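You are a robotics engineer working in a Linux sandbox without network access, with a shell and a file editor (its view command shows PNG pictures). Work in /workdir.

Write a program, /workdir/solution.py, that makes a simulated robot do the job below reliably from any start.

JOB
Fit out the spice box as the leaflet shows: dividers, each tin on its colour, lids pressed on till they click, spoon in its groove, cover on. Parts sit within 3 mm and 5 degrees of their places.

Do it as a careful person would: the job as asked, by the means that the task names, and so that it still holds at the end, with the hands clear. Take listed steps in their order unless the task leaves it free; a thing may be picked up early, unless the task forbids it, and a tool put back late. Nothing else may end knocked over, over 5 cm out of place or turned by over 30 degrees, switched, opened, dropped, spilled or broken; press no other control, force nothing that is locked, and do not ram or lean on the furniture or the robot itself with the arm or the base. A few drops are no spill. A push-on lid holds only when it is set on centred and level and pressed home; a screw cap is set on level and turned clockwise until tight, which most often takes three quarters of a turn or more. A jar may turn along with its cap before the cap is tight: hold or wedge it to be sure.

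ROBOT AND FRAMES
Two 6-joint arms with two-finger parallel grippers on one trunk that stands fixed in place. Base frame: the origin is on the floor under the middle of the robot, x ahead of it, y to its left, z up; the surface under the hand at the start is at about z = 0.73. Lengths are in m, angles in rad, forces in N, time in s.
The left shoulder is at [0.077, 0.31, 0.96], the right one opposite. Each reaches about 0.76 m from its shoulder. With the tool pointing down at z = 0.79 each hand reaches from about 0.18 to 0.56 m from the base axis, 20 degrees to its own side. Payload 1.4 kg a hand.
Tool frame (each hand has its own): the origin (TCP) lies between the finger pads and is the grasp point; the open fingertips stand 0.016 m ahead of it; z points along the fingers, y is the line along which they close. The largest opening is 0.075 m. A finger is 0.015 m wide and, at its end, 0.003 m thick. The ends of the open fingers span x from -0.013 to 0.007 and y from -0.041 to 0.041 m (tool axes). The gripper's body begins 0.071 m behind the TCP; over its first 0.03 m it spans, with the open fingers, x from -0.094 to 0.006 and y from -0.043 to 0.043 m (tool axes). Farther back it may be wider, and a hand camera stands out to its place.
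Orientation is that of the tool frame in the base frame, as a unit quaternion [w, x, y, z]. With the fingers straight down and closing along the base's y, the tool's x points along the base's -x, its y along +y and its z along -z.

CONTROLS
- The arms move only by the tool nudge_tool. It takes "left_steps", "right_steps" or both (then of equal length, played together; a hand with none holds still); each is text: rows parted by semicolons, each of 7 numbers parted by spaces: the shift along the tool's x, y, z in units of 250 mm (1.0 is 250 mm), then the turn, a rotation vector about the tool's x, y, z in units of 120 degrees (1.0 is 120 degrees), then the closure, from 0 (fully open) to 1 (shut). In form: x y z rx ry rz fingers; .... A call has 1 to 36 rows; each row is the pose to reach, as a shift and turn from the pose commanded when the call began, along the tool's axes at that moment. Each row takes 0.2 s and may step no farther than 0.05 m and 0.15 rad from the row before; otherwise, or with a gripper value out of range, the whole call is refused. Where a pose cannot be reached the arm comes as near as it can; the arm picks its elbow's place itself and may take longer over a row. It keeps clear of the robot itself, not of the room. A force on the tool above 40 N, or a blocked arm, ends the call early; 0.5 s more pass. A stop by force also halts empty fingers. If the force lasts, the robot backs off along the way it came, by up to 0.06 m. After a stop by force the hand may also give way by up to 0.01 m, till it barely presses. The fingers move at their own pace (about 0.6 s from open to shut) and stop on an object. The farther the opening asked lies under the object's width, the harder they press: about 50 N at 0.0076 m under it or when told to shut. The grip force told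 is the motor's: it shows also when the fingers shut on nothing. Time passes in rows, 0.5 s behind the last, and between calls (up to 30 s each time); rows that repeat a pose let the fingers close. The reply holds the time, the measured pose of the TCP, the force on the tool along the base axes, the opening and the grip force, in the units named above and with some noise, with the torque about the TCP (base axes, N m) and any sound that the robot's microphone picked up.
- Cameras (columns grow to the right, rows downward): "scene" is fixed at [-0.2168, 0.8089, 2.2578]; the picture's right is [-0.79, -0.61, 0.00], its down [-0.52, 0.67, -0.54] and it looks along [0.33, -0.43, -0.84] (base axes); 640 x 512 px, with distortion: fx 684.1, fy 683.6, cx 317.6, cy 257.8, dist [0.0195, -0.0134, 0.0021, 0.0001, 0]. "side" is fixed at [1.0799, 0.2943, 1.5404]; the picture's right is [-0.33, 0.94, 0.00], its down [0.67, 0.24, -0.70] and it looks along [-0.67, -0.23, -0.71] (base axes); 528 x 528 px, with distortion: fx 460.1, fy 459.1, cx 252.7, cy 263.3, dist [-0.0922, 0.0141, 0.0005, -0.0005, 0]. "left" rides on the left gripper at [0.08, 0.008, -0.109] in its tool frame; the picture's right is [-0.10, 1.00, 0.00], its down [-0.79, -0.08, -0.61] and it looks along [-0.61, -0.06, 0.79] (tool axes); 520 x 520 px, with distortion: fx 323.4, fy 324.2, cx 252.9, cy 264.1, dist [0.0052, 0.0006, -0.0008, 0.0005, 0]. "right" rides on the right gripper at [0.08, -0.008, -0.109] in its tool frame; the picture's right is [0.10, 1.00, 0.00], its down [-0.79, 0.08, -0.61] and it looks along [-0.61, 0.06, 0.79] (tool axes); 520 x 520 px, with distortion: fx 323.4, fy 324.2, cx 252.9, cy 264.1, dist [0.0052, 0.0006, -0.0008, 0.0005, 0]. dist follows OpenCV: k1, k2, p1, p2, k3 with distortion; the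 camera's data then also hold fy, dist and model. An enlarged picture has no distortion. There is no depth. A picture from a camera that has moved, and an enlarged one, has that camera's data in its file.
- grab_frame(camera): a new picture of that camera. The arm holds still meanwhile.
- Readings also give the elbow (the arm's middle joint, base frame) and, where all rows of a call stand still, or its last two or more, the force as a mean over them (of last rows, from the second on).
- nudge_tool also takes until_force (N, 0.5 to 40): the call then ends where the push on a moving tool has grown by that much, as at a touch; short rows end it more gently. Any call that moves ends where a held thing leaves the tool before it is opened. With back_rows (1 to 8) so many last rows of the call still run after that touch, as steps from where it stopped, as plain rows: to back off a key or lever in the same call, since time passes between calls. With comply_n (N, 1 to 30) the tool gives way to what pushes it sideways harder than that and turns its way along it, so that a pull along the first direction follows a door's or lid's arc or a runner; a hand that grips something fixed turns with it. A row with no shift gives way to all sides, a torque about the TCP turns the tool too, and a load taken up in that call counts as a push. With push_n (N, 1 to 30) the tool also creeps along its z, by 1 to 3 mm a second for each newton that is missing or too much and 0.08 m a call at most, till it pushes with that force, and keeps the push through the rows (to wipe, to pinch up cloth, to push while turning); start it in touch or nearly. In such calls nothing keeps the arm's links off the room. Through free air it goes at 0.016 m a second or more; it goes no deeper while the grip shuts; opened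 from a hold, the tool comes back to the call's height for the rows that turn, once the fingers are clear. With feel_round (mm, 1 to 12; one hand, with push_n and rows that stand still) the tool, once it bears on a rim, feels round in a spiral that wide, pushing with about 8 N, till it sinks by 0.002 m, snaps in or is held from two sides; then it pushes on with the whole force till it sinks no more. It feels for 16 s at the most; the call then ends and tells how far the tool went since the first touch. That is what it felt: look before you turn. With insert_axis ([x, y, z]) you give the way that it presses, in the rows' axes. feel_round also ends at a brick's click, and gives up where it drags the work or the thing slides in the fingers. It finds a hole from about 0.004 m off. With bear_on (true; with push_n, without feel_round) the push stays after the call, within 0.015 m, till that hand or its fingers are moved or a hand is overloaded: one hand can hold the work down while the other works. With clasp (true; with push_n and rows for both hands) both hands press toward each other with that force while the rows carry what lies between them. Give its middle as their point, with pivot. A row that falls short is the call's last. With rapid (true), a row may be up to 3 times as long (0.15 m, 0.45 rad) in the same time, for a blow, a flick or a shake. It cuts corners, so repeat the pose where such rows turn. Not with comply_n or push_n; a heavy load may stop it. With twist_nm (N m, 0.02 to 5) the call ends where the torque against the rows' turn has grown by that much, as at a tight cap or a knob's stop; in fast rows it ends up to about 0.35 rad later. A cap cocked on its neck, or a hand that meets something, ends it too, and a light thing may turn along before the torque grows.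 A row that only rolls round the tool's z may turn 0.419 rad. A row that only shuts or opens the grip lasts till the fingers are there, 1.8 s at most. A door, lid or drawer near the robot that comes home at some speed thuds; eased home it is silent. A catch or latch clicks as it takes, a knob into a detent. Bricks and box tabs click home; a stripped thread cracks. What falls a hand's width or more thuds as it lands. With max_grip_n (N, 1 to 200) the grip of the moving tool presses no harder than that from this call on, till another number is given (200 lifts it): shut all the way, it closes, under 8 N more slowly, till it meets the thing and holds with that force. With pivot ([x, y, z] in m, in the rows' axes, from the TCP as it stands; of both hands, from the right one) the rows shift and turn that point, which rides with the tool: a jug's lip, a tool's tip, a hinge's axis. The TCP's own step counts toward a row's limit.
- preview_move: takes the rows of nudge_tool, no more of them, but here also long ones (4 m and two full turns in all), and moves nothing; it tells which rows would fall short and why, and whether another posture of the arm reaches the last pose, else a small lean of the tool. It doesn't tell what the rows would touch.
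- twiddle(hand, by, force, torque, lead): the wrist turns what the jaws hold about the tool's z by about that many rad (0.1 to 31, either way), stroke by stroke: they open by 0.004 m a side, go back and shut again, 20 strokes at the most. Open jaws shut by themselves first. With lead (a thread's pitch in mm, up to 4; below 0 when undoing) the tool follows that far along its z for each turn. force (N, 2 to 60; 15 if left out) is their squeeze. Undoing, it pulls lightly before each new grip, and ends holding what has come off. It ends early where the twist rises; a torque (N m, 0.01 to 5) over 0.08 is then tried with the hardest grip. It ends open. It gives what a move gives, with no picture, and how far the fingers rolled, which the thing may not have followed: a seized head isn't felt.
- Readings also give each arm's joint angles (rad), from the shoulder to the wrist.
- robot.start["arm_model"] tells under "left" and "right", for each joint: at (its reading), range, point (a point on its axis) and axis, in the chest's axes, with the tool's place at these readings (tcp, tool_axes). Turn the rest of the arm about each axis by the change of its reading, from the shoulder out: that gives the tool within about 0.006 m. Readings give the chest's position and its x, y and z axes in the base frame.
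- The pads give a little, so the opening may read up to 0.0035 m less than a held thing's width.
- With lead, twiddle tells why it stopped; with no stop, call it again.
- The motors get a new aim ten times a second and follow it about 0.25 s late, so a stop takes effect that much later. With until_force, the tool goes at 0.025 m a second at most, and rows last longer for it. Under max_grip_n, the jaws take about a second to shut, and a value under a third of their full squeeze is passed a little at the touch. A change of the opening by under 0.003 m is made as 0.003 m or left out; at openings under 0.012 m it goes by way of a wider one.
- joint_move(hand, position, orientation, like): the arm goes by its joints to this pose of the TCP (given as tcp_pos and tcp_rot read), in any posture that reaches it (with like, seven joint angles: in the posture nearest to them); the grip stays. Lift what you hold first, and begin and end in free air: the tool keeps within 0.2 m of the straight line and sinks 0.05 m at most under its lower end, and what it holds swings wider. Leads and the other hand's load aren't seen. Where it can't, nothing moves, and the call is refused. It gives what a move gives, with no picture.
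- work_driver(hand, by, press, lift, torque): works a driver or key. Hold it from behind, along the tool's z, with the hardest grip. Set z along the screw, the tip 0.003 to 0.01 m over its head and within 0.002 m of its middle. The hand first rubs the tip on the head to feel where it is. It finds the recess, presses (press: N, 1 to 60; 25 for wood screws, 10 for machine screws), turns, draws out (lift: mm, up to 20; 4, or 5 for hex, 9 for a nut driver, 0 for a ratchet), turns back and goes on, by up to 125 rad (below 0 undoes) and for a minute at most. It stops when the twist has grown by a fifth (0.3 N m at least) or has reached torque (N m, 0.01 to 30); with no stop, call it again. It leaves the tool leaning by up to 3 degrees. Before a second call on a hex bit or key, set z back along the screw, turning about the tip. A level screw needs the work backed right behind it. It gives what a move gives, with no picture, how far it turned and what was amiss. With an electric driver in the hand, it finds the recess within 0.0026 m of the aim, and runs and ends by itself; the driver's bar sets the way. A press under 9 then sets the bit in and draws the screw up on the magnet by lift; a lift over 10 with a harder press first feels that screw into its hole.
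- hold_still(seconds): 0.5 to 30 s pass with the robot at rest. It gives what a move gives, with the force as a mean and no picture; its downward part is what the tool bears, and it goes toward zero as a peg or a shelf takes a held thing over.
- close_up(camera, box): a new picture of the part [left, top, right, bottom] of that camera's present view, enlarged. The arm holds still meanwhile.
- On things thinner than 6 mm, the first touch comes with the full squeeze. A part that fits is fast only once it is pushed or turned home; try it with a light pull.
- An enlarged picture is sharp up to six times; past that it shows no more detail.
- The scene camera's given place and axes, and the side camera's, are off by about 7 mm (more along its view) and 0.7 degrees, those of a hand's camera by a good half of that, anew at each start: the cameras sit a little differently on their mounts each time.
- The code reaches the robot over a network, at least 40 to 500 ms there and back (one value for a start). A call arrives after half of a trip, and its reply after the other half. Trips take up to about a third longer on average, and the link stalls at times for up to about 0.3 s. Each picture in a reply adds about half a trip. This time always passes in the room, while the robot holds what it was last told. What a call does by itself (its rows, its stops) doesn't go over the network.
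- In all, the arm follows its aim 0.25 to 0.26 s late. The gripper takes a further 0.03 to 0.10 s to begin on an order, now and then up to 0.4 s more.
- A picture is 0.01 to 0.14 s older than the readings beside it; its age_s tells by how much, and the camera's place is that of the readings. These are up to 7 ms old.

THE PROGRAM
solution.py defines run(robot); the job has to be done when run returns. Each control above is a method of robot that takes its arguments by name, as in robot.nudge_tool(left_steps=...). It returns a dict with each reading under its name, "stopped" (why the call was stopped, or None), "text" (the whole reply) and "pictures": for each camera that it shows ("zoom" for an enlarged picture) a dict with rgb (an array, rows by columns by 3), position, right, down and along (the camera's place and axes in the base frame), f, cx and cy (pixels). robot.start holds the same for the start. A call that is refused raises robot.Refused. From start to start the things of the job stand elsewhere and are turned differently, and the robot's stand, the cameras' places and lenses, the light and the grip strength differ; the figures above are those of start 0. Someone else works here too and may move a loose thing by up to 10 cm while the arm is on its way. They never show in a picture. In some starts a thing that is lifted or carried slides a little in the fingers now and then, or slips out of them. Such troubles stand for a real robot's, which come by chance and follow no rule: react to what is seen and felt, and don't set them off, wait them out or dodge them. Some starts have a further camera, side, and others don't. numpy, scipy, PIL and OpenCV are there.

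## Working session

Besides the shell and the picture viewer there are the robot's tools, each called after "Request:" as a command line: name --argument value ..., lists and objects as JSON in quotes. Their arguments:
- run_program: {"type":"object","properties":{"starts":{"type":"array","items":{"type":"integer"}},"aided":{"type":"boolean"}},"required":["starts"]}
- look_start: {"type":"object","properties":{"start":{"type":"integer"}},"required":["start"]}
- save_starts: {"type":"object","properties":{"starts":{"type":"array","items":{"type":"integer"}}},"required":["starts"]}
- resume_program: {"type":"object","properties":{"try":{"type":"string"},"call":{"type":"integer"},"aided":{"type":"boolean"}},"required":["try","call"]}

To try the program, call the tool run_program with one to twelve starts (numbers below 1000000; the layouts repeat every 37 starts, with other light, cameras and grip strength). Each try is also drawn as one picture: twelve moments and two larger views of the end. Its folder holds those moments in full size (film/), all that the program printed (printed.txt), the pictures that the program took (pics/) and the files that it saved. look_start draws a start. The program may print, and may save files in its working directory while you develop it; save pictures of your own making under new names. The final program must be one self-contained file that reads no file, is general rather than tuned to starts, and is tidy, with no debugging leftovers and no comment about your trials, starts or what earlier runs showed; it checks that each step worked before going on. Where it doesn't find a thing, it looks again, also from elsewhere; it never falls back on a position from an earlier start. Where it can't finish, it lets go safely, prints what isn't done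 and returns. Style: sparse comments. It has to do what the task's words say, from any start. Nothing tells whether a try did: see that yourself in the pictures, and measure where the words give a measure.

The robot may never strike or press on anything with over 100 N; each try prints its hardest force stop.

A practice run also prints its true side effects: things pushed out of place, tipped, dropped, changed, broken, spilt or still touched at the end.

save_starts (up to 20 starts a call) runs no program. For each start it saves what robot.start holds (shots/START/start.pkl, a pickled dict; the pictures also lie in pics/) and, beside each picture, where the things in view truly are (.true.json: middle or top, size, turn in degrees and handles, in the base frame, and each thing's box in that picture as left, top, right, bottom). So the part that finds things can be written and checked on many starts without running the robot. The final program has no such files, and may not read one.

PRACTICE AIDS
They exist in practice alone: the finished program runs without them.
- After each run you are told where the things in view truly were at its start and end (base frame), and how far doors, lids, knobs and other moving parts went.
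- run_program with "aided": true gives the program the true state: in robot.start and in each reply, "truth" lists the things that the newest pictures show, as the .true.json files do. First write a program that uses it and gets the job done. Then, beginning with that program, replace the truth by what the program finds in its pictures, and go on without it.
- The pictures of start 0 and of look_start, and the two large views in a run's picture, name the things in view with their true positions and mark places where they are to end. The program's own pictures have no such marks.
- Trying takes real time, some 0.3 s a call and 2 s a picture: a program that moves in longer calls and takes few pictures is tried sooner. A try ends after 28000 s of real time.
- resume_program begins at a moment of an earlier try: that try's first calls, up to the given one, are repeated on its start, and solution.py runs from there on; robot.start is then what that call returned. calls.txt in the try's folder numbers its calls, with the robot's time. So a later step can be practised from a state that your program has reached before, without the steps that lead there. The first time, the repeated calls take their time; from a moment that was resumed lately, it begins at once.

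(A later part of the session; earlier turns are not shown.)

```bash
cd /workdir && cat src/arm.py src/things.py
```

```text
from kin import *  #dev
from shapes import *  #dev

OPEN = 0.075
ROW = np.array([0.25] * 3 + [np.radians(120)] * 3)
MASSES = np.array([0, 1.4, 0.98, 0.46, 0.35, 0.7])
# Errors of an arm: six joint zeros, the give of four joints under load, and the place and tilt of its foot.
ERROR_MEAN = np.r_[np.radians([0, 0.26, -0.77, 0.3, 0, 0, 0.05, 0.13, 0.54, 1]), 0.002, -0.001, -0.0027, 0, -0.0145]
ERROR_SPREAD = np.r_[np.radians([0.5, 0.25, 0.3, 2.5, 2, 2.5, 0.02, 0.07, 0.1, 0.2]), 0.012, 0.004, 0.002, 0.004, 0.006]
# How far each joint may rest from its aim, held by friction.
PLAY = np.radians([0.15, 0.25, 0.3, 0.48, 0.5, 0.53])

# The plate that carries the arms.
PLATE = np.array([[-0.3, -0.46, 0.79], [0.15, 0.46, 0.86]])
# How far each joint gives under a torque, per N m.
GIVE = np.radians([0.15, 0.22, 0.32, 6.0, 6.4, 5.7])


class Trouble(Exception):
    pass


class Missing(Trouble):
    def __init__(self, thing):
        super().__init__(f"the {thing.name} is not where it was")
        self.thing = thing


def raised(T, height):
    return frame(UP * height) @ T


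class Link:
    """The robot, with its latest readings."""

    def __init__(self, robot):
        self.robot, self.last, self.sounds = robot, robot.start, ""

    def call(self, control, **arguments):
        try:
            reply = getattr(self.robot, control)(**arguments)
        except self.robot.Refused as refusal:
            raise Trouble(f"{control} was refused: {refusal}")
        if "left_tcp_pos" in reply:
            self.last = reply
        self.sounds += str(reply.get("heard") or "")
        return reply


class Arm:
    """One arm. Poses are true poses of the TCP unless they are called told."""

    def __init__(self, link, name):
        self.link, self.name = link, name
        self.chain = Chain(link.last, name)
        self.mount = MOUNT[name]
        self.errors = ERROR_MEAN.copy()
        self.aim, self.unsure = self.told(), False
        self.lens, self.skew, self.holding = None, np.eye(4), 0
        self.closure = float(np.clip(1 - self.reading("opening") / OPEN, 0, 1))

    def reading(self, what):
        return self.link.last[f"{self.name}_{what}"]

    def told(self):
        return frame(self.reading("tcp_pos"), from_quat(self.reading("tcp_rot")))

    def sensitivity(self, told):
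        """The tool's shift and turn, in base axes, for each of the arm's errors."""
        q = self.chain.joints(told)
        P, A, T = self.chain.axes(q)
        centres = np.array([P[0], (P[1] + P[2]) / 2, (P[2] + P[3]) / 2, (P[3] + P[4]) / 2, P[5],
                            apply(T, [-0.03, 0, -0.11])])
        torque = [A[i] @ np.cross(MASSES[i:] @ (centres[i:] - P[i]), -9.81 * UP) for i in range(1, 5)]
        J = np.vstack([np.cross(A, T[:3, 3] - P).T, A.T])
        tilt = np.vstack([np.cross(np.eye(3)[:2], T[:3, 3] - P[0]).T, np.eye(3)[:, :2]])
        return q, np.hstack([J, J[:, 1:5] * torque, np.eye(6)[:, :3], tilt]), np.array(torque)

    def true(self, told):
        q, _, torque = self.sensitivity(told)
        e, foot = self.errors, frame(self.chain.point[0])
        bent = q + e[:6] + np.r_[0, e[6:10] * torque, 0]
        mounting = self.skew @ foot @ twist(np.r_[e[10:], 0]) @ inv(foot)
        return mounting @ self.chain.fk(bent) @ inv(self.chain.fk(q)) @ told

    def order(self, T):
        told = T
        for _ in range(3):
            told = told @ inv(self.true(told)) @ T
        return told

    def pose(self):
        return self.true(self.told())

    def posture(self, T):
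        foot = frame(self.chain.point[0])
        return self.chain.joints(foot @ inv(foot @ twist(np.r_[self.errors[10:], 0])) @ T)

    def slack(self, T):
        q = self.posture(T)
        return min(self.chain.slack(q - self.errors[:6]), self.chain.slack(q) + 0.05)

    def reaches(self, T, margin=0.06):
        return self.slack(T) > margin

    def berth(self, T, P):
        """The gap that the motors reckon between these points of the hand and the robot's plate or shoulder."""
        if T[0, 3] > 0.32:
            return 0.05
        P = apply(self.chain.fk(self.posture(T) - self.errors[:6]), P)
        shoulder = np.maximum(np.linalg.norm(P[:, :2] - self.chain.base, axis=1) - 0.045, PLATE[1, 2] - P[:, 2])
        return float(np.minimum(np.maximum(PLATE[0] - P, P - PLATE[1]).max(1), shoulder).min())

    def within_reach(self, T):
        """T, drawn in toward the shoulder or pushed out as far as it takes to reach it."""
        out = np.r_[unit(T[:2, 3] - self.chain.base), 0]
        for shift in np.r_[0, np.outer(np.arange(0.005, 0.2, 0.005), [-1, 1]).ravel()]:
            if self.reaches(frame(out * shift) @ T):
                return frame(out * shift) @ T
        return None

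    def nearest(self, T):
        T = self.within_reach(T)
        if T is None:
            raise Trouble(f"a pose is out of the {self.name} arm's reach")
        return T

    def route(self, A, B, step=0.035):
        """Poses from A to B that turn about the vertical as far as they can, so that a load stays upright."""
        w, _, _, z = to_quat(B[:3, :3] @ A[:3, :3].T)
        turn = wrap(2 * np.arctan2(z, w))
        for turn in (turn, turn - 2 * np.pi * np.sign(turn)):
            rest = rotvec(A[:3, :3].T @ rot(-UP * turn) @ B[:3, :3])
            n = int(max(np.linalg.norm(B[:3, 3] - A[:3, 3]) / step, (abs(turn) + np.linalg.norm(rest)) / 0.13)) + 1
            path = [frame(A[:3, 3] + (B[:3, 3] - A[:3, 3]) * s, rot(UP * turn * s) @ A[:3, :3] @ rot(rest * s))
                    for s in np.arange(1, n) / n]
            path = [T if self.reaches(T, 0.02) else self.within_reach(T) for T in path]
            if all(T is not None for T in path):
                return path + [B]
        raise Trouble(f"the {self.name} arm finds no way")

    def send(self, aims):
        """Play told poses as rows."""
        rows = [self.aim]
        for T in aims:
            d = untwist(inv(rows[-1]) @ T)
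            n = int(max(np.linalg.norm(d[:3]) / 0.045, np.linalg.norm(d[3:]) / 0.145)) + 1
            rows += [rows[-1] @ twist(d * k / n) for k in range(1, n + 1)]
        for first in range(1, len(rows), 36):
            part = rows[first:first + 36]
            text = "; ".join(" ".join(f"{v:.5f}" for v in [*untwist(inv(self.aim) @ T) / ROW, self.closure])
                             for T in part)
            reply = self.link.call("nudge_tool", **{f"{self.name}_steps": text})
            self.aim, short = part[-1], reply["stopped"] or "out of reach" in reply["text"]
            if short:
                __import__("devkit").note("SHORT", reply["text"].split("\n")[0][:200])  #dev
                self.aim, self.unsure = self.told(), True
            if self.reading("opening") < self.holding:
                raise Trouble(f"the {self.name} hand has lost its hold")
            if reply["stopped"]:
                raise Trouble(reply["stopped"])
            if short:
                return

    def follow(self, path):
        self.send([self.order(T) for T in path])

    def move(self, T, step=0.035, rest=2):
        self.follow(self.route(self.true(self.aim), T, step) + [T] * rest)

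    def sync(self):
        """In free air, give the aim anew where a stop or a push has left it unknown."""
        if self.unsure:
            with contextlib.suppress(Trouble):
                self.link.call("joint_move", hand=self.name, position=self.aim[:3, 3].tolist(),
                               orientation=to_quat(self.aim[:3, :3]), like=self.reading("joint angles"))
                self.unsure = False

    def shaken(self, aims, sizes):
        """Told poses with every joint swung to and fro by so many times its play."""
        swing = PLAY * [1, 0.6, -0.6, 1, 1, 1]
        return [self.chain.fk(self.chain.joints(T) + swing * size * (-1) ** (k // 2))
                for k, (T, size) in enumerate(zip(aims, sizes))]

    def wrist_turns(self, point, shift, yaw=0.0):
        """Turns of the three wrist joints that shift a point of the tool sideways and turn it about the vertical."""
        J = self.chain.jacobian(self.chain.joints(self.aim))
        J[:3] += np.cross(J[3:].T, self.aim[:3, :3] @ point).T
        return np.r_[0, 0, 0, np.linalg.solve(J[[0, 1, 5], 3:], np.r_[shift[:2], yaw])]

    def wiggle(self, aims, point, axes, sizes):
        """Go through told poses while the wrist sways a point along two level axes and about the vertical."""
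        k = np.arange(1, len(aims) + 1)
        turns = np.array([self.wrist_turns(point, axes[:3, 0]), self.wrist_turns(point, axes[:3, 1]),
                          self.wrist_turns(point, 0 * UP, 1)])
        waves = np.sin(2 * np.pi * np.outer(k, [1 / 4.3, 1 / 8, 1 / 5.5])) * sizes @ turns
        fade = np.minimum((len(aims) - k) / 6, 1)
        self.send([self.chain.fk(self.chain.joints(T) + w * f) for T, w, f in zip(aims, waves, fade)])

    def line(self, shift, step):
        n = int(np.linalg.norm(shift) / step) + 1
        return [frame(shift * k / n) @ self.aim for k in range(1, n + 1)]

    def slide(self, shift, step=0.004):
        self.send(self.line(np.asarray(shift, float), step))

    def lag(self, T):
        """T, moved out by as much as the hand trails inward on its way down."""
        return frame(0.0016 * np.r_[unit(T[:2, 3] - self.chain.base), 0]) @ T

    def descend(self, T, height):
        """Come down on T from this height, with the joints freed of their friction and their lag made up for."""
        top = self.nearest(raised(T, height))
        path = [self.order(P) for P in self.route(self.true(self.aim), top, 0.015)]
        path += self.shaken([path[-1]] * 9, np.linspace(2.5, 0, 9))
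        self.send(path + [self.order(self.lag(P)) for P in self.route(top, T, 0.005)])

    def trim(self, T, point=(0, 0, 0), level=0.0007, upright=np.inf, tries=6):
        """Bring a point of the tool to where T has it: sideways by the light wrist joints, in height by the shoulder."""
        last = np.zeros(6)
        for attempt in range(tries + 1):
            now = self.pose()
            miss = np.r_[apply(T, point) - apply(now, point), rotvec(T[:3, :3] @ now[:3, :3].T)[2]]
            high = abs(miss[2]) > upright
            if attempt == tries or (np.hypot(*miss[:2]) < level and abs(miss[3]) < 6 * level and not high):
                return miss
            q, aim = np.array(self.reading("joint angles"))[JOINTS], self.chain.joints(self.aim)
            J = self.chain.jacobian(q)
            J[:3] += np.cross(J[3:].T, now[:3, :3] @ point).T
            rows, joints = ([0, 1, 2, 3], [1, 3, 4, 5]) if high else ([0, 1, 3], [3, 4, 5])
            turn = np.zeros(6)
            turn[joints] = np.clip(np.linalg.solve(J[[0, 1, 2, 5]][np.ix_(rows, joints)], miss[rows]), -0.03, 0.03)
            way = np.sign(turn) * (np.abs(turn) > 0.001)
            ahead = np.where(way == last, np.clip(way * (aim - q), 0.8 * PLAY, 2 * PLAY), 0.8 * PLAY)
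            goal, last = np.where(way != 0, q + turn + way * ahead, aim), np.where(way != 0, way, last)
            self.send([self.chain.fk(aim + (goal - aim) * s) for s in (0.6, 1)])

    def pressing(self, aim, point, force):
        """The aim that makes a point of the tool, at rest under this aim, press straight down with this force."""
        q = self.chain.joints(aim)
        J = self.chain.jacobian(q)
        return self.chain.fk(q - GIVE * force * (J[2] + np.cross(J[3:].T, aim[:3, :3] @ point)[:, 2]))

    def grip(self, opening):
        self.closure = float(np.clip(1 - opening / OPEN, 0, 1))
        self.send([self.aim] * 2)

    def look(self, box=None):
        if box is None:
            view = self.lens = View(self.link.call("grab_frame", camera=self.name)["pictures"][self.name])
        else:
            view = View(self.link.call("close_up", camera=self.name, box=box)["pictures"]["zoom"])
        view.arm, view.opening = self, self.reading("opening")
        self.place(view)
        return view

    def zoom(self, P):
        """An enlarged picture of the points P."""
        uv = self.lens.pixels(apply(inv(self.pose() @ self.mount), P))
        half = np.clip(np.ptp(uv, axis=0).max() / 2 + 4, 44, 250)
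        centre = np.clip((uv.min(0) + uv.max(0)) / 2, half, self.lens.w - half)
        return self.look([int(v) for v in (*(centre - half), *(centre + half))])

    def place(self, view):
        """Give a view its true pose and mark what the gripper hides."""
        view.tool = self.true(view.told @ inv(MOUNT[self.name]))
        view.T = view.tool @ self.mount
        view.blocked[:] = 0
        for part in gripper_parts(view.opening):
            view.block(apply(view.tool, part), 0.02)
from find import *  #dev

RESTING = [0.02, 0.02, 0.002, 0.004, 0.004, 0.3]


def turns(count, period=2 * np.pi):
    return np.arange(count) * period / count


# For each kind of thing that is not round: the turns at which to seek its pattern, and those that look alike in it.
SWEEPS = {"box": (turns(60), [0]), "rack": (turns(24, np.pi), turns(2)), "spoon": (turns(90), turns(2)),
          "cover": (turns(24, np.pi), turns(2, np.pi))}
INSET = {"box": 0.02, "rack": 0.02, "cover": 0.02, "spoon": 0.0025}


class Thing:
    """Something on the table, with its pose T while that is known, and its seat in the box if it has one."""

    def __init__(self, kind, shape, pattern=None, radius=0.024, symmetry=24, seat=None, name=None):
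        self.kind, self.name, self.shape, self.pattern = kind, name or kind, shape, pattern
        self.radius, self.symmetry, self.seat = radius, turns(symmetry), seat
        self.T = self.last = self.tin = None
        self.done, self.fast, self.tries, self.riders = False, False, 0, {}

    def put(self, T):
        self.T = T
        for rider, seat in self.riders.items():
            rider.put(None if T is None else T @ seat)

    def stand(self, T):
        """T without the tilt that the thing would not keep in a grip."""
        return upright(T, self.kind == "spoon")

    def carry(self, rider, T):
        self.riders[rider] = inv(self.T) @ T
        rider.put(T)

    def load(self, *without):
        """This thing and all that it carries."""
        return [self] + [t for rider in self.riders if rider not in without for t in rider.load()]

    def outline(self, *without):
        def parts(thing, T):
            return [(thing.shape, T)] + [p for r, seat in thing.riders.items() if r not in without for p in parts(r, T @ seat)]
        return Group(parts(self, np.eye(4)))


class World:
    """The things, where they stand, and the room that they leave."""

    def __init__(self):
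        self.box = Thing("box", box_shape(), FRAME_PATTERN, 0.1, 1)
        self.rack = Thing("rack", rack_shape(), RACK_PATTERN, 0.055, 1)
        self.leaflet = Thing("leaflet", leaflet_shape(), LEAFLET_PATTERN, 0.2, 1)
        self.dividers = [Thing("divider", divider_shape(0.09, (-0.03, 0.03)), None, 0.09, 2, flat(0, 0), "long divider")]
        self.dividers += [Thing("divider", divider_shape(0.06), None, 0.06, 2, flat(x, 0, 0, np.pi / 2), "short divider")
                          for x in (0.03, -0.03)]
        self.tins = [Thing("tin", tin_shape(colour), tin_pattern(colour), seat=flat(*at), name=f"{colour} tin")
                     for colour, at in SPOTS.items()]
        for tin, colour in zip(self.tins, SPOTS):
            tin.colour = colour
        self.lids = [Thing("lid", lid_shape(), LID_PATTERN) for _ in SPOTS]
        self.spoon = Thing("spoon", spoon_shape(), SPOON_PATTERN, 0.054, 1, flat(0, -0.079, 0.02))
        self.cover = Thing("cover", cover_shape(), COVER_PATTERN, 0.13, 2, flat(0, -0.01825, 0.02))
        self.rack.riders = {d: flat(0, y, 0.006) for d, y in zip(self.dividers, (0.034, 0, -0.034))}
        self.parts = [*self.dividers, *self.tins, *self.lids, self.spoon, self.cover]
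        self.things = [self.box, self.leaflet, self.rack, *self.parts]
        self.wall, self.mishaps = AREA[2], []

    def todo(self):
        return [t for t in self.parts if not t.done]

    def take(self, thing):
        for t in self.things:
            t.riders.pop(thing, None)
        thing.put(None)

    def lose(self, thing):
        if thing.T is not None:
            thing.last = thing.T[:3, 3]
        self.take(thing)

    def stow(self, thing, T):
        """Note that a thing stands at T in the box; a lid that is fast has taken its tin along."""
        if thing.fast:
            self.box.carry(thing.tin, T @ flat(0, 0, -NECK))
        (thing.tin or self.box).carry(thing, T)

    def offset(self, thing):
        return inv(self.box.T @ thing.seat) @ thing.T

    def placed(self, thing):
        """Whether a thing stands near enough to its seat; slots and the rim centre what is down in them."""
        X = self.offset(thing)
        turned = len(thing.symmetry) < 3 and abs(wrap(yaw_of(X), 2 * np.pi / len(thing.symmetry))) > 0.065
        near = 0.004 if thing.kind in ("divider", "cover") else min(0.0021 + 0.0001 * thing.tries, 0.0028)
        return not turned and np.hypot(*X[:2, 3]) < near

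    def misgiving(self, T):
        """What speaks against a pose of the tool that is like one at which something went wrong."""
        cost = 0.0
        for bad in self.mishaps:
            X = inv(bad) @ T
            tips = (np.sum(X[:3, 3] ** 2) + 0.02 ** 2 * (1 - X[1, 1] ** 2)) / 0.009 ** 2
            cost += 0.5 * np.exp(-tips) * (1 + np.exp(-(3 - np.trace(X[:3, :3])) / 0.2 ** 2))
        return cost

    def others(self, *these):
        return [t for t in self.things if t.T is not None and t not in these]

    def scene(self, *without):
        return [(t.shape, t.T) for t in self.others(self.leaflet, *without)]

    def around(self, thing, T):
        """Shapes and poses of what may hide a thing at T."""
        return [(t.shape, t.T) for t in self.others(self.leaflet, thing.tin, *thing.load())
                if np.linalg.norm(t.T[:2, 3] - T[:2, 3]) < t.radius + thing.radius + 0.1]

    def distance(self, P, things):
        gap = np.full(len(P), 1.0)
        for t in things:
            near = np.linalg.norm(P[:, :2] - t.T[:2, 3], axis=1) < 1.5 * t.radius + 0.09
            if near.any():
                gap[near] = np.minimum(gap[near], t.shape.distance(apply(inv(t.T), P[near])))
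        return gap

    def clearance(self, P, room, *ignored):
        """The least gap between points, less the room that each wants, and anything around."""
        fixed = np.minimum(P[:, 1] - self.wall - 0.01, P[:, 2] - TABLE + 0.006)
        return float(np.min(np.minimum(fixed, self.distance(P, self.others(*ignored))) - room))

    def headroom(self, T):
        """The gap between a hand at T, with what it may hold, and the leaflet or the wall."""
        P = apply(T, np.vstack([hand_points(0.075)[0][::3], lattice((-0.025,) * 3, (0.025, 0.025, 0.04), 0.03)]))
        leaflet = [] if self.leaflet.T is None else [self.leaflet]
        return float(min(self.distance(P, leaflet).min(), P[:, 1].min() - self.wall))

    def best_views(self, thing, T, views, count):
        def worth(view):
            P = apply(T, thing.shape.rows[::4, 0])
            seen = view.clear(view.project(P)) & (apply(inv(view.T), P)[:, 2] > 0.03)
            return seen.mean() ** 2 * unit(view.T[:3, 3] - T[:3, 3])[2] / np.linalg.norm(view.T[:3, 3] - T[:3, 3])
        return [v for v in sorted(views, key=worth, reverse=True)[:count] if worth(v) > 0.05]

    def fit(self, thing, T, view, within=0.012, turn=0.08):
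        """Fit a thing that stands on the table to one view."""
        sigma = np.array(RESTING)
        if len(thing.symmetry) > 2:
            sigma[5], turn = 0.001, 0
        if thing is self.spoon:
            sigma[2:5] = 0.005, 0.1, 0.15
        return Fit([view], thing.outline(), T, sigma, self.around(thing, T), [within, within, 0, 0, 0, turn])

    def locate(self, thing, plan):
        """Find a thing in the plan's views; returns how sure that is, or 0 where it is not found."""
        solid = self.others(thing, self.spoon, *self.dividers)

        def taken(xy):
            P = np.column_stack([xy, np.full(len(xy), TABLE + 0.005)])
            return (self.distance(P, solid) < INSET.get(thing.kind, 0.012)) | (xy[:, 1] < self.wall)

        yaws, doubts = SWEEPS.get(thing.kind, ((0.0,), (0.0,)))
        sure, places = 0.0, plan.seek(thing.pattern, yaws, 3, taken=taken)
        for score, x, y, yaw in places:
            for doubt in doubts if score > max(0.42, 0.8 * places[0][0]) else ():
                T = flat(x, y, TABLE + FLOOR * (thing is self.box), yaw + doubt)
                fits = [self.fit(thing, T, view, 0.018, 0.12) for view in self.best_views(thing, T, plan.views, 2)]
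                fits = [f for f in fits if f.count > 12]
                if fits and score * np.mean([f.support for f in fits]) > sure:
                    sure, best = score * np.mean([f.support for f in fits]), max(fits, key=lambda f: f.support * f.count ** 0.5)
        thing.sure = sure  #dev
        if sure < 0.2:
            return 0.0
        thing.put(thing.stand(best.T))
        return sure

    def find_room(self, views):
        """Find the leaflet, and the wall where the table ends on the right."""
        plan = Plan(views, (*AREA[:1], 0.95, -0.7, 0.6), 0.008, 0.25)
        _, x, y, yaw = plan.seek(LEAFLET_PATTERN, np.linspace(-0.6, 0.6, 31))[0]
        self.leaflet.put(flat(x, y, TABLE, yaw))
        rows = (plan.xy[:, 0, 0] > 0.3) & (plan.xy[:, 0, 0] < 0.7)
        wood = np.percentile(plan.layer("table", 0.0)[rows], 70, axis=0) > 0.5
        self.wall = plan.xy[0, np.argmax(wood), 1]
```

```bash
cd /workdir && cat src/shapes.py src/kin.py devkit.py tmp/plan37.py
```

```text
from fit import *  #dev
from tones import *  #dev

TABLE = 0.73
FLOOR = 0.01
NECK = 0.035
SPOTS = {"red": (0.06, 0.03), "yellow": (0.0, 0.03), "green": (-0.06, 0.03),
         "blue": (0.06, -0.03), "black": (0.0, -0.03), "purple": (-0.06, -0.03)}
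FINGER = np.array([[6.3, 23.5, -52.4], [5.5, 7.7, -12.4], [5.4, 2.9, 15.2], [4.4, 0.5, 15.7],
                   [-6.1, 0.5, 15.7], [-18.9, 0.45, 1.25], [-54, 2.7, -38.6]]) / 1000


def finger_shape(opening):
    s = Shape()
    for side in (1, -1):
        V = ((FINGER + [0, opening / 2, 0]) * [1, side, 1])[::side]
        for a, b in zip(V, V[1:]):
            s.line(a, b, [1, 0, 0], [1, 0, 0], crease=LIGHTER, step=0.0012 if max(a[2], b[2]) > 0.01 else 0.003)
    return s


def gripper_parts(opening):
    """Convex sets of points, in the tool's frame, that hold the fingers and the gripper's body."""
    parts = [np.array([[x, y, z] for x in (-0.09, 0.006) for y in (-0.05, 0.05) for z in (-0.069, -0.11)])]
    for side in (1, -1):
        V = np.vstack([FINGER, [[0.007, 0.002, -0.07], [0.007, 0.025, -0.07], [-0.07, 0.025, -0.07],
                                [-0.07, 0.002, -0.07], [0.0055, 0, -0.0124], [-0.031, 0, -0.0124]]])
        V = (V + [0, opening / 2, 0]) * [1, side, 1]
        parts += [V[V[:, 2] > -0.013], V[V[:, 2] < -0.012]]
    return parts


@functools.cache
def hand_points(opening):
    """Points on the hand in the tool's frame, and how much room each one wants."""
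    z = np.r_[15.7, 13:-12:-3, -16:-71:-9] / 1000
    back = np.interp(-z, -FINGER[4:, 2], FINGER[4:, 0])
    thick = np.interp(-z, -FINGER[2::-1, 2], FINGER[2::-1, 1])
    finger = np.array([[0.0055 + (b - 0.0055) * s, opening / 2 + t * k, h]
                       for h, b, t in zip(z, back, thick) for s in np.linspace(0, 1, 5) for k in (0, 1)])
    body = np.vstack([lattice((-0.094, -0.045, -0.2), (0.006, 0.045, -0.071), 0.022),
                      lattice((0.03, -0.03, -0.15), (0.1, 0.03, -0.1), 0.022)])
    finger = np.vstack([finger, lattice((-0.08, opening / 2, -0.08), (0, opening / 2 + 0.022, -0.065), 0.022)])
    P = np.vstack([finger, finger * [1, -1, 1], body])
    return P, np.clip(-0.1 * P[:, 2], 0, 0.01)


def lattice(low, high, step):
    axes = [np.linspace(a, b, int((b - a) / step + 1.5)) for a, b in zip(low, high)]
    return np.stack(np.meshgrid(*axes), -1).reshape(-1, len(axes))


def oblong(x0, x1, y0, y1):
    return np.array([[x0, y0], [x1, y0], [x1, y1], [x0, y1]])


def contrast(inside, outside):
    """The direction of the change in log colour from one material to another."""
    a, b, light = np.subtract(MATERIALS[outside][:3], MATERIALS[inside][:3])
    return unit([light + a, light, light + b])


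def box_shape():
    """The box, from the middle of its six spots on its floor."""
    s = Shape()
    s.trust = 3
    for colour, at in SPOTS.items():
        s.ring(0.0227, 0, crease=contrast(colour, "table"), face="paint", at=at, n=28)
    s.trust = 1
    s.outline(oblong(-0.0878, 0.0878, -0.0578, 0.0578), 0, crease=-LIGHTER, face="paint")
    s.trust = 0.3
    s.outline(oblong(-0.0877, 0.0877, -0.0578, 0.0578), 0.028, rim=LIGHTER, crease=LIGHTER, face="mouth")
    s.outline(oblong(-0.0621, 0.0621, -0.0943, -0.064), 0.028, rim=ANY, crease=LIGHTER, face="mouth")
    lip, shoulder = oblong(-0.0932, 0.0932, -0.0998, 0.0632), oblong(-0.0994, 0.0994, -0.106, 0.0694)
    s.outline(lip, 0.027, crease=-LIGHTER)
    s.trust = 0.6
    s.outline(lip, 0.0278, rim=LIGHTER, face="above slope")
    s.outline(shoulder, 0.02, rim=LIGHTER, crease=-LIGHTER, face="below slope")
    s.outline(shoulder, -FLOOR, rim=LIGHTER, face="foot")
    s.corners(shoulder, -FLOOR, 0.019, LIGHTER)
    for x0, x1, y0, y1, z in [(-93, -88, -99.5, 63, 27.5), (88, 93, -99.5, 63, 27.5),
                              (-93, 93, 58, 63, 27.5), (-93, 93, -64, -58, 27.5),
                              (-93, 93, -99.5, -94.5, 27.5), (-99, -93, -106, 69, 20),
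                              (93, 99, -106, 69, 20), (-99, 99, 63, 69, 20),
                              (-99, 99, -106, -94.5, 20), (-99, 99, -106, 69, 0)]:
        s.block(np.array([x0, y0, -10]) / 1000, np.array([x1, y1, z]) / 1000)
    return s


def tin_shape(colour):
    s = Shape()
    label = LIGHTER if colour == "black" else contrast(colour, "table")
    s.ring(0.02367, 0.0075, crease=label, face="band", n=36)
    s.ring(0.02367, 0.0315, crease=-label, face="band", n=36)
    s.walls.append((0.02367, 0.008, 0.03, label))
    s.ring(0.0212, 0.042, crease=LIGHTER, rim=-LIGHTER, face="mouth")
    s.ring(0.02236, 0.042, rim=ANY, crease=ANY)
    s.drums += [(0.022, 0, 0.0417), (0.0234, 0, 0.0345)]
    return s


def lid_shape():
    s = Shape()
    s.ring(0.02456, 0.0085, rim=WARMER, crease=-LIGHTER, n=80)
    s.ring(0.00715, 0.0233, rim=LIGHTER, n=24)
    s.ring(0.006, 0.0085, rim=LIGHTER, face="foot", n=16)
    s.walls.append((0.00715, 0.018, 0.023, LIGHTER))
    s.drums += [(0.0056, 0.008, 0.017), (0.007, 0.017, 0.023), (0.0245, 0, 0.0082)]
    return s


def divider_shape(half, notches=()):
    """A divider, from the middle of its lower edge."""
    s = Shape()
    ends = [-half, *(x + dx for x in notches for dx in (-0.003, 0.003)), half]
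    for x0, x1 in zip(ends[::2], ends[1::2]):
        s.outline(oblong(x0 + 0.0002, x1 - 0.0002, -0.0024, 0.0024), 0.0258, rim=ANY, crease=-LIGHTER, step=0.0015)
    s.outline(oblong(-half, half, -0.0024, 0.0024), 0.0002, rim=ANY, face="foot", step=0.003)
    s.block((-half + 0.0005, -0.0021, 0.0005), (half - 0.0005, 0.0021, 0.0255))
    return s


def rack_shape():
    s = Shape()
    s.outline(oblong(-0.054, 0.054, -0.0475, 0.0475), 0.006, rim=contrast("brown", "table"))
    for x0, x1 in ((-0.0475, -0.0365), (0.0365, 0.0475)):
        for y0, y1 in ((-0.0475, -0.0375), (-0.0305, -0.0035), (0.0035, 0.0305), (0.0375, 0.0475)):
            s.outline(oblong(x0, x1, y0, y1), 0.016, crease=-LIGHTER, rim=ANY)
            s.block((x0 + 0.001, y0 + 0.001, 0), (x1 - 0.001, y1 - 0.001, 0.015))
    s.block((-0.053, -0.0465, 0), (0.053, 0.0465, 0.005))
    return s


def spoon_shape():
    """The spoon, from the middle of its length, with its bowl toward +x."""
    s = Shape()
    handle = [[0.023, 0.00237, 0.0034], [-0.0538, 0.00424, 0.0025], [-0.0538, -0.00424, 0.0025], [0.023, -0.00237, 0.0034]]
    for a, b in zip(handle, handle[1:]):
        s.line(a, b, crease=WARMER, step=0.002)
    a = np.linspace(-2.8, 2.8, 36)
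    s.add(np.column_stack([0.0383 + 0.0152 * np.cos(a), 0.01055 * np.sin(a), 0.0062 + 0 * a]),
          unit(np.column_stack([-0.0152 * np.sin(a), 0.01055 * np.cos(a), 0 * a])), UP, UP, SKIP, WARMER)
    s.block((-0.054, -0.004, 0), (0.023, 0.004, 0.002))
    s.block((0.025, -0.009, 0), (0.052, 0.009, 0.003))
    return s


def cover_shape():
    s = Shape()
    foot, gold = oblong(-0.0995, 0.0995, -0.08775, 0.08775), contrast("brass", "brown")
    s.outline(foot, 0, rim=LIGHTER, face="foot")
    s.corners(foot, 0, 0.049, LIGHTER)
    s.outline(oblong(-0.0991, 0.0991, -0.08735, 0.08735), 0.05, rim=LIGHTER)
    s.outline(oblong(-0.088, 0.088, -0.07625, 0.07625), 0.05, crease=gold, face="paint")
    s.outline(oblong(-0.0858, 0.0858, -0.07405, 0.07405), 0.05, crease=-gold, face="paint")
    s.ring(0.0141, 0.0517, crease=gold, face="paint", n=24)
    s.ring(0.0098, 0.0746, rim=ANY, n=24)
    s.drums += [(0.007, 0.05, 0.066), (0.0108, 0.066, 0.0725)]
    s.block((-0.099, -0.087, 0), (0.099, 0.087, 0.0495))
    return s


def leaflet_shape():
    """The leaning leaflet and its stand as steps, from the middle of its lower edge."""
    s = Shape()
    for z in np.arange(0, 0.26, 0.02):
        s.block((0.577 * z, -0.215, 0), (0.25, 0.215, z + 0.02))
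    return s
from core import *  #dev

MOUNT = {"left": twist([0.08, 0.00796, -0.11, -0.49665, -0.54731, 1.60136]),
         "right": twist([0.08, -0.00796, -0.11, -0.53415, -0.4831, 1.41528])}
JOINTS = [0, 1, 3, 4, 5, 6]
STRETCHED = np.array([0, np.pi / 2, 0, 0, np.pi / 2, 0])
DOWN = np.diag([-1.0, 1.0, -1.0])


def pointing(yaw, lean=0.0):
    """Tool axes with the camera looking toward yaw and the fingers leaning that way."""
    return rot(UP * yaw) @ rot([0, -lean, 0]) @ DOWN


class Chain:
    """One arm's kinematics as its motors know them."""

    def __init__(self, start, name):
        m = start["arm_model"][name]
        chest = np.round(start["chest position"], 3)
        self.at = np.array(m["at"])[JOINTS]
        self.range = np.array(m["range"])[JOINTS]
        self.point = np.array(m["point"])[JOINTS] + chest
        self.axis = unit(np.array(m["axis"])[JOINTS])
        self.tip = frame(np.array(m["tcp"]) + chest, orthonormal(np.array(m["tool_axes"]).T))
        links = self.links(STRETCHED)
        self.point = np.array([apply(T, p) for T, p in zip(links, self.point)])
        self.axis = np.round([T[:3, :3] @ a for T, a in zip(links, self.axis)])
        tip = links[-1] @ self.tip
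        self.tip, self.at = frame(tip[:3, 3], np.round(tip[:3, :3])), STRETCHED
        self.base = self.point[0, :2].copy()
        self.wrist = apply(inv(self.tip), [self.point[4, 0], self.point[5, 1], self.point[5, 2]])

    def links(self, q):
        T, out = np.eye(4), []
        for p, a, turn in zip(self.point, self.axis, q - self.at):
            R = rot(a * turn)
            T = T @ frame(p - R @ p, R)
            out.append(T)
        return out

    def fk(self, q):
        return self.links(q)[-1] @ self.tip

    def axes(self, q):
        links = self.links(q)
        return (np.array([apply(T, p) for T, p in zip(links, self.point)]),
                np.array([T[:3, :3] @ a for T, a in zip(links, self.axis)]), links[-1] @ self.tip)

    def jacobian(self, q):
        P, A, T = self.axes(q)
        return np.vstack([np.cross(A, T[:3, 3] - P).T, A.T])

    def joints(self, T):
        P = self.point
        W = apply(T, self.wrist)
        az = np.arctan2(W[1] - P[0, 1], W[0] - P[0, 0])
        R = rot(-UP * az) @ T[:3, :3]
        pitch, side = np.arctan2(-R[2, 2], R[0, 2]), np.arcsin(np.clip(R[1, 2], -1, 1))
        hand = P[4, 0] - P[3, 0]
        x = np.hypot(*(W[:2] - P[0, :2])) - (P[1, 0] - P[0, 0]) - hand * np.cos(pitch)
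        z = W[2] - P[1, 2] + hand * np.sin(pitch)
        a, fore = P[2, 0] - P[1, 0], P[3] - P[2]
        b = np.hypot(fore[0], fore[2])
        c = np.clip((x * x + z * z - a * a - b * b) / (2 * a * b), -1, 1)
        bend = np.arccos(c)
        upper = np.arctan2(-z, x) - np.arctan2(b * np.sin(bend), a + b * c)
        elbow = bend + np.arctan2(fore[2], fore[0])
        rest = (rot([0, pitch, 0]) @ rot(UP * side)).T @ R @ self.tip[:3, :3].T
        roll = np.arctan2(rest[2, 1], rest[1, 1])
        return STRETCHED + [az * self.axis[0, 2], upper, elbow, wrap(pitch - upper - elbow),
                            side * self.axis[4, 2], roll * self.axis[5, 0]]

    def slack(self, q):
        """How far the joints are from a limit, or the elbow from being straight."""
        return min(*(q - self.range[:, 0]), *(self.range[:, 1] - q), self.bend(q) / 4)

    def bend(self, q):
        fore = self.point[3] - self.point[2]
        return q[2] - np.arctan2(fore[2], fore[0])
import sys; sys.path.insert(0,'/workdir'); sys.path.insert(0,'/workdir/src')
import pickle, time
class Rec:
    """logs every call"""
    def __init__(s,robot):
        s._r=robot; s.base=0; s.start=robot.start; s.Refused=robot.Refused
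        s.log=[('start',{},{k:v for k,v in robot.start.items() if k!='pictures'},0)]; s.t0=time.time()
    def __getattr__(s,name):
        def f(**k):
            r=getattr(s._r,name)(**k)
            s.log.append((name,k,{a:b for a,b in r.items() if a!='pictures'},time.time()-s.t0)); return r
        return f
    def count(s): return len(s.log)-1+s.base
    def save(s): pickle.dump(s.log,open('log.pkl','wb'))
import os, glob, traceback, numpy as np
np.set_printoptions(precision=1,suppress=True,linewidth=170)
def key(r): return '_'.join('%.4f'%v for v in [r['t']/100,*r['left_tcp_pos'],*r['right_tcp_pos']])
def checkpoint(job,name):
    """pickle the job with the number of calls made so far"""
    R=job.link.robot
    if R.log[-1][0] in('grab_frame','close_up'): job.link.call('hold_still',seconds=.5)
    job.debug=None
    if job.trip is not None: job.trip.views=None
    job.__dict__.pop('after',None)
    for a in job.arms:
        if a.lens is not None: a.lens=__import__('copy').copy(a.lens); a.lens.rgb=a.lens.img=a.lens.tones=a.lens.blocked=None
    job.link.robot=None; last=job.link.last; job.link.last={k:v for k,v in last.items() if k not in('pictures','truth')}
    n=len(R.log)-1+R.base; os.makedirs('/workdir/ck',exist_ok=True)
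    pickle.dump((job,n,name),open(f'/workdir/ck/{key(last)}.pkl','wb')); job.link.robot=R; job.link.last=last
    print(f'{name}@{n}',end=' ',flush=True)
def restore(R):
    if R.start['t']==0: return None
    vec=lambda k:np.array(k.split('_'),float); me=vec(key(R.start))
    f=min(glob.glob('/workdir/ck/*.pkl'),key=lambda f:np.linalg.norm(vec(os.path.basename(f)[:-4])-me)); print('restored, off by %.4f'%np.linalg.norm(vec(os.path.basename(f)[:-4])-me))
    job,R.base,name=pickle.load(open(f,'rb')); job.link.robot=R; job.link.last=R.start; job.stage=name; return job
def mm(d): return ' '.join(f'{v:.1f}' for v in np.r_[np.asarray(d[:3])*1e3,np.degrees(d[3:])])
def harness(f):
    def run(robot):
        R=Rec(robot)
        try: f(R)
        except Exception: print('\n'.join(traceback.format_exc().splitlines()[-7:]))
        finally: R.save()
    return run
def refresh(J):
    """take shapes, grasps and the like from the current code"""
    import job
    class S: start=J.start0; Refused=Exception
    N=job.Job(S())
    for a,b in zip(J.world.things,N.world.things):
        for k,v in b.__dict__.items():
            if k not in('T','done','riders','last','tin','fast','tries') and not (a.kind=='lid' and k in('seat','name')) or k not in a.__dict__: a.__dict__[k]=v
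    for a,b in [(J,N),(J.link,N.link),(J.world,N.world),*zip(J.arms,N.arms)]:
        for k,v in b.__dict__.items(): a.__dict__.setdefault(k,v)
    for a in J.arms:
        if a.lens is None: a.look()
def begin(R):
    import job
    J=restore(R)
    if J is None:
        J=job.Job(R); J.start0={k:v for k,v in R.start.items() if k not in('pictures','truth')}; J.survey(); checkpoint(J,'S')
    else: refresh(J)
    job.Job.after=lambda s,t: t.done and checkpoint(s,t.kind[0]+str(s.world.parts.index(t)))
    return J

def note(*words): print(*words,file=open('notes.txt','a'))
def snap(job,fits):
    import cv2
    from core import apply
    ims={}
    for f in fits:
        k=0
        for t in getattr(f,'traces',[]):
            im=ims.setdefault(id(t.view),np.ascontiguousarray((255*(t.view.img[:,:,::-1]/255)**.75).astype(np.uint8)))
            g=f.good[k:k+len(t.P)] if f.count else np.zeros(len(t.P),bool); k+=len(t.P)
            uv=t.view.project(apply(f.T,t.P)) if f is fits[-1] else t.uv
            for (u,v),ok in zip(np.rint(uv).astype(int),g):
                if 0<=v<im.shape[0] and 0<=u<im.shape[1]: im[v,u]=((0,255,0) if ok else (255,0,255)) if f is fits[-1] else ((255,255,0) if ok else (0,0,255))
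    if ims: cv2.imwrite('d%04d.png'%job.link.robot.count(),np.hstack([cv2.resize(i,(520,520)) for i in ims.values()]))
from tmp.ck import *
import json
def truth(s):
    T={}
    for f in glob.glob(f'/workdir/shots/{s}/pics/*.true.json'):
        d=json.load(open(f))
        for t in (d if isinstance(d,list) else d['things']): T[(t['name'],tuple(t['centre']))]=t
    return list(T.values())
NAMES=dict(cinnamon='red',ginger='yellow',cardamom='green',fennel='blue',pepper='black',cloves='purple')
def build(s):
    class S: start=pickle.load(open(f'/workdir/shots/{s}/start.pkl','rb')); Refused=Exception
    J=Job(S()); W=J.world; k=0; ds=[]
    for t in truth(s):
        n,c,y=t['name'],t['centre'],np.radians(t['yaw'])
        if n=='spice box': W.box.put(flat(*c[:2],TABLE+FLOOR,y)@flat(0,.01825))
        elif n=='long divider': L=flat(*c[:2],TABLE,y)
        elif n=='short divider': ds.append(c)
        elif n=='tin lid' and k<6: W.lids[k].put(flat(*c[:2],TABLE)); k+=1
        elif n.endswith(' tin'): [x for x in W.tins if x.colour==NAMES[n.split()[0]]][0].put(flat(*c[:2],TABLE))
        elif 'spoon' in n: W.spoon.put(flat(*c[:2],c[2]-.003,y))
        elif 'cover' in n: W.cover.put(flat(*c[:2],TABLE,y))
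    if apply(inv(L),ds[0])[1]>0: L=L@flat(0,0,0,np.pi)
    W.rack.put(L@flat(0,-.034)); W.wall=-.46
    xy=lattice((.2,-.45),(.8,.55),.004); J.bare=xy[W.distance(np.c_[xy,np.full(len(xy),TABLE+.004)],W.others())>.004]
    return J
def go(s):
    J=build(s); W=J.world; out=[]
    W.parts=[t for t in W.parts if t.T is not None]; 
    for t in W.parts:
        if t.kind=='lid' and t.tin is None: J.pair_lids()
        for leg in range(3):
            try: tr=J.plan(t)
            except Trouble: out.append(t.name[:3]+':XXX'); break
            a=tr.arm; b=[a.chain.bend(a.posture(T@tr.grasp.T)) for T in(tr.source,tr.target)]
            be=a.berth(tr.source@tr.grasp.T,hand_points(tr.grasp.wide)[0]); roll=np.arcsin(tr.source[2,1])
            if tr.cost>2.5 or be<.016 or abs(roll)>.01 or b[1]<.65: out.append('%s:%s%s c%.1f l%.0f b%.2f/%.2f'%(t.name[:3],a.name[0].upper(),'f' if tr.final else 'r',tr.cost,np.degrees(tr.grasp.lean),*b)+(' be%.0f'%(be*1e3))*bool(be<.02)+(' ro%.2f'%roll)*bool(abs(roll)>.01))
            if t.kind=='tin': J.bare=np.vstack([J.bare,disc(.035,.004)+t.T[:2,3]])
            W.take(t)
            if tr.final: W.stow(t,W.box.T@tr.seat); break
            t.put(tr.target)
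    print(s,' | '.join(out),flush=True)
if __name__=='__main__':
    for s in sys.argv[1:]: go(int(s))
```

```bash
cd /workdir && cat tmp/ed.py tmp/ck.py tmp/rp.py && ls runs | tail -12 && ls -t ck | head -8 && cat src/core.py | sed -n 1,100p
```

```text
def sub(f,a,b,n=1):
    f='/workdir/src/'+f; s=open(f).read(); assert a in s,(f,a); open(f,'w').write(s.replace(a,b,n))
def between(f,a,b,new):
    f='/workdir/src/'+f; s=open(f).read(); i=s.index(a); j=s.index(b,i) if b else len(s); open(f,'w').write(s[:i]+new+s[j:])
import sys; sys.path.insert(0,'/workdir')
from devkit import *; from job import *
def load(start,name):
    """latest checkpoint with this name whose start matches"""
    L=pickle.load(open(sorted(glob.glob(f'/workdir/runs/*_start{start}/log.pkl'))[-1],'rb'))
    best=None
    for f in sorted(glob.glob('/workdir/ck/*.pkl'),key=os.path.getmtime,reverse=True):
        J,n,nm=pickle.load(open(f,'rb'))
        if nm==name and J.start0['left_tcp_pos']==pickle.load(open(f'/workdir/shots/{start}/start.pkl','rb'))['left_tcp_pos']:
            import devkit
            for a in J.arms: a.lens=a.lens or 1
            devkit.refresh(J); return J
"""replay a recorded run offline from a checkpoint: J=replay('036_start21','s0',stop) ; then call J.work() inside `with until():`"""
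import sys; sys.path.insert(0,'/workdir')
from devkit import *; from job import *; import devkit, json, contextlib
class Stop(BaseException): pass
def loadpic(f):
    p=json.load(open(f[:-4]+'.json')); p['rgb']=cv2.imread(f)[:,:,::-1].copy(); return p
class Player:
    Refused=type('Refused',(Exception,),{})
    def __init__(s,d):
        s.L=pickle.load(open(d+'/log.pkl','rb')); s.d=d
        s.base=int([l for l in open(d+'/calls.txt') if l[0].isdigit()][-1].split()[0])-(len(s.L)-1)
        fs=sorted((f for f in glob.glob(d+'/pics/*.png') if '/000_' not in f),key=lambda f:int(os.path.basename(f).split('_')[0]))
        idx=[i for i,l in enumerate(s.L) if l[0] in('grab_frame','close_up')]; fs=fs[len(fs)-len(idx):]
        s.pic=dict(zip(idx,fs)); s.i=0; s.stop=1e9; s.start=s.L[0][2]; s.log=[('start',)]
    def count(s): return s.i+s.base
    def __getattr__(s,name):
        def f(**k):
            if s.count()>=s.stop or s.i+1>=len(s.L): raise Stop
            if s.L[s.i+1][0]=='hold_still' and name!='hold_still': s.i+=1
            s.i+=1; n,kk,r,_=s.L[s.i]
            if n!=name: print('diverged at',s.count(),n,name); raise Stop
            r=dict(r)
            if s.i in s.pic: r['pictures']={'zoom' if n=='close_up' else k['camera']:loadpic(s.pic[s.i])}
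            return r
        return f
def replay(run,name=None,stop=1e9,start=None):
    """name: checkpoint name, or None for the run's beginning; start: use the latest checkpoint before this call"""
    d=glob.glob(f'/workdir/runs/{run}*')[0]; P=Player(d); P.stop=stop
    os.makedirs('/workdir/tmp/rp',exist_ok=True); os.chdir('/workdir/tmp/rp'); [os.remove(f) for f in glob.glob('*')]
    Job.after=lambda *a:None
    if name is None and start is None:
        J=Job(P); return J
    found=[]
    for i,l in enumerate(P.L):
        if 'left_tcp_pos' in l[2] and os.path.exists(f'/workdir/ck/{key(l[2])}.pkl'):
            J,n,nm=pickle.load(open(f'/workdir/ck/{key(l[2])}.pkl','rb'))
            if nm==name or name is None and n<=start: found.append((J,n))
    J,n=found[-1]; P.i=n-P.base; J.link.robot=P
    for a in J.arms:
        if a.lens is None: a.lens=1
    devkit.refresh(J); return J
@contextlib.contextmanager
def until():
    try: yield
    except Stop: pass
def notes(): print(open('notes.txt').read())
036_start21
036_start6
037_start21
038_start1
038_start2
038_start4
038_start5
038_start6
038_start7
039_start11
039_start13
039_start23
0.8250_0.2778_0.4327_0.9975_0.2914_-0.3066_0.9981.pkl
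0.6420_0.2827_0.4324_1.0016_0.2954_-0.3060_0.9975.pkl
19.7210_0.3793_0.1349_0.8680_0.3096_-0.1498_1.0134.pkl
19.2130_0.3203_0.1384_0.8203_0.3096_-0.1503_1.0134.pkl
18.6570_0.3198_0.3444_0.9895_0.3560_0.1510_0.8431.pkl
18.6750_0.4676_0.0819_0.8376_0.3203_-0.1595_1.0013.pkl
17.5600_0.4192_0.1402_0.8357_0.3101_-0.1513_1.0146.pkl
18.1740_0.5388_0.0961_0.8322_0.3230_-0.1551_1.0033.pkl
import contextlib
import functools

import cv2
import numpy as np
from scipy.optimize import linear_sum_assignment
from scipy.spatial import cKDTree
from scipy.spatial.transform import Rotation

UP = np.array([0.0, 0.0, 1.0])


def unit(v):
    v = np.asarray(v, float)
    return v / (np.linalg.norm(v, axis=-1, keepdims=True) + 1e-12)


def wrap(a, period=2 * np.pi):
    return (a + period / 2) % period - period / 2


def rot(w):
    return cv2.Rodrigues(np.asarray(w, float).reshape(3, 1))[0]


def rotvec(R):
    return Rotation.from_matrix(R).as_rotvec()


def frame(p=(0, 0, 0), R=None):
    T = np.eye(4)
    T[:3, 3] = p
    if R is not None:
        T[:3, :3] = R
    return T


def flat(x, y, z=0.0, yaw=0.0):
    return frame((x, y, z), rot(UP * yaw))


def inv(T):
    return frame(-T[:3, :3].T @ T[:3, 3], T[:3, :3].T)


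def apply(T, P):
    return np.asarray(P, float) @ T[:3, :3].T + T[:3, 3]


def twist(d):
    return frame(d[:3], rot(d[3:]))


def untwist(T):
    return np.r_[T[:3, 3], rotvec(T[:3, :3])]


def yaw_of(T):
    return float(np.arctan2(T[1, 0], T[0, 0]))


def tilt_of(T):
    return float(np.arccos(np.clip(abs(T[2, 2]), 0, 1)))


def upright(T, pitched=False):
    """T without its tilt, or with no other tilt than that of its x axis."""
    return flat(*T[:3, 3], yaw_of(T)) @ frame(R=rot([0, -np.arcsin(T[2, 0]) * pitched, 0]))


def orthonormal(R):
    U, _, Vt = np.linalg.svd(R)
    return U @ Vt


def from_quat(q):
    return Rotation.from_quat([q[1], q[2], q[3], q[0]]).as_matrix()


def to_quat(R):
    x, y, z, w = Rotation.from_matrix(R).as_quat()
    return [float(w), float(x), float(y), float(z)]


class View:
    """A picture with its lens and the camera's pose T in the base frame."""

    def __init__(self, pic):
        self.rgb = np.asarray(pic["rgb"])
        self.img = self.rgb.astype(np.float32)
        self.h, self.w = self.rgb.shape[:2]
        self.f = np.array([pic["f"], pic.get("fy", pic["f"])], float)
        self.c = np.array([pic["cx"], pic["cy"]], float)
        self.dist = np.array(pic.get("dist", np.zeros(5)), float)
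        axes = np.column_stack([pic["right"], pic["down"], pic["along"]])
        self.told = frame(pic["position"], orthonormal(axes))
        self.T = self.told
        self.blocked = np.zeros((self.h, self.w), np.uint8)
        self.tones = None
```

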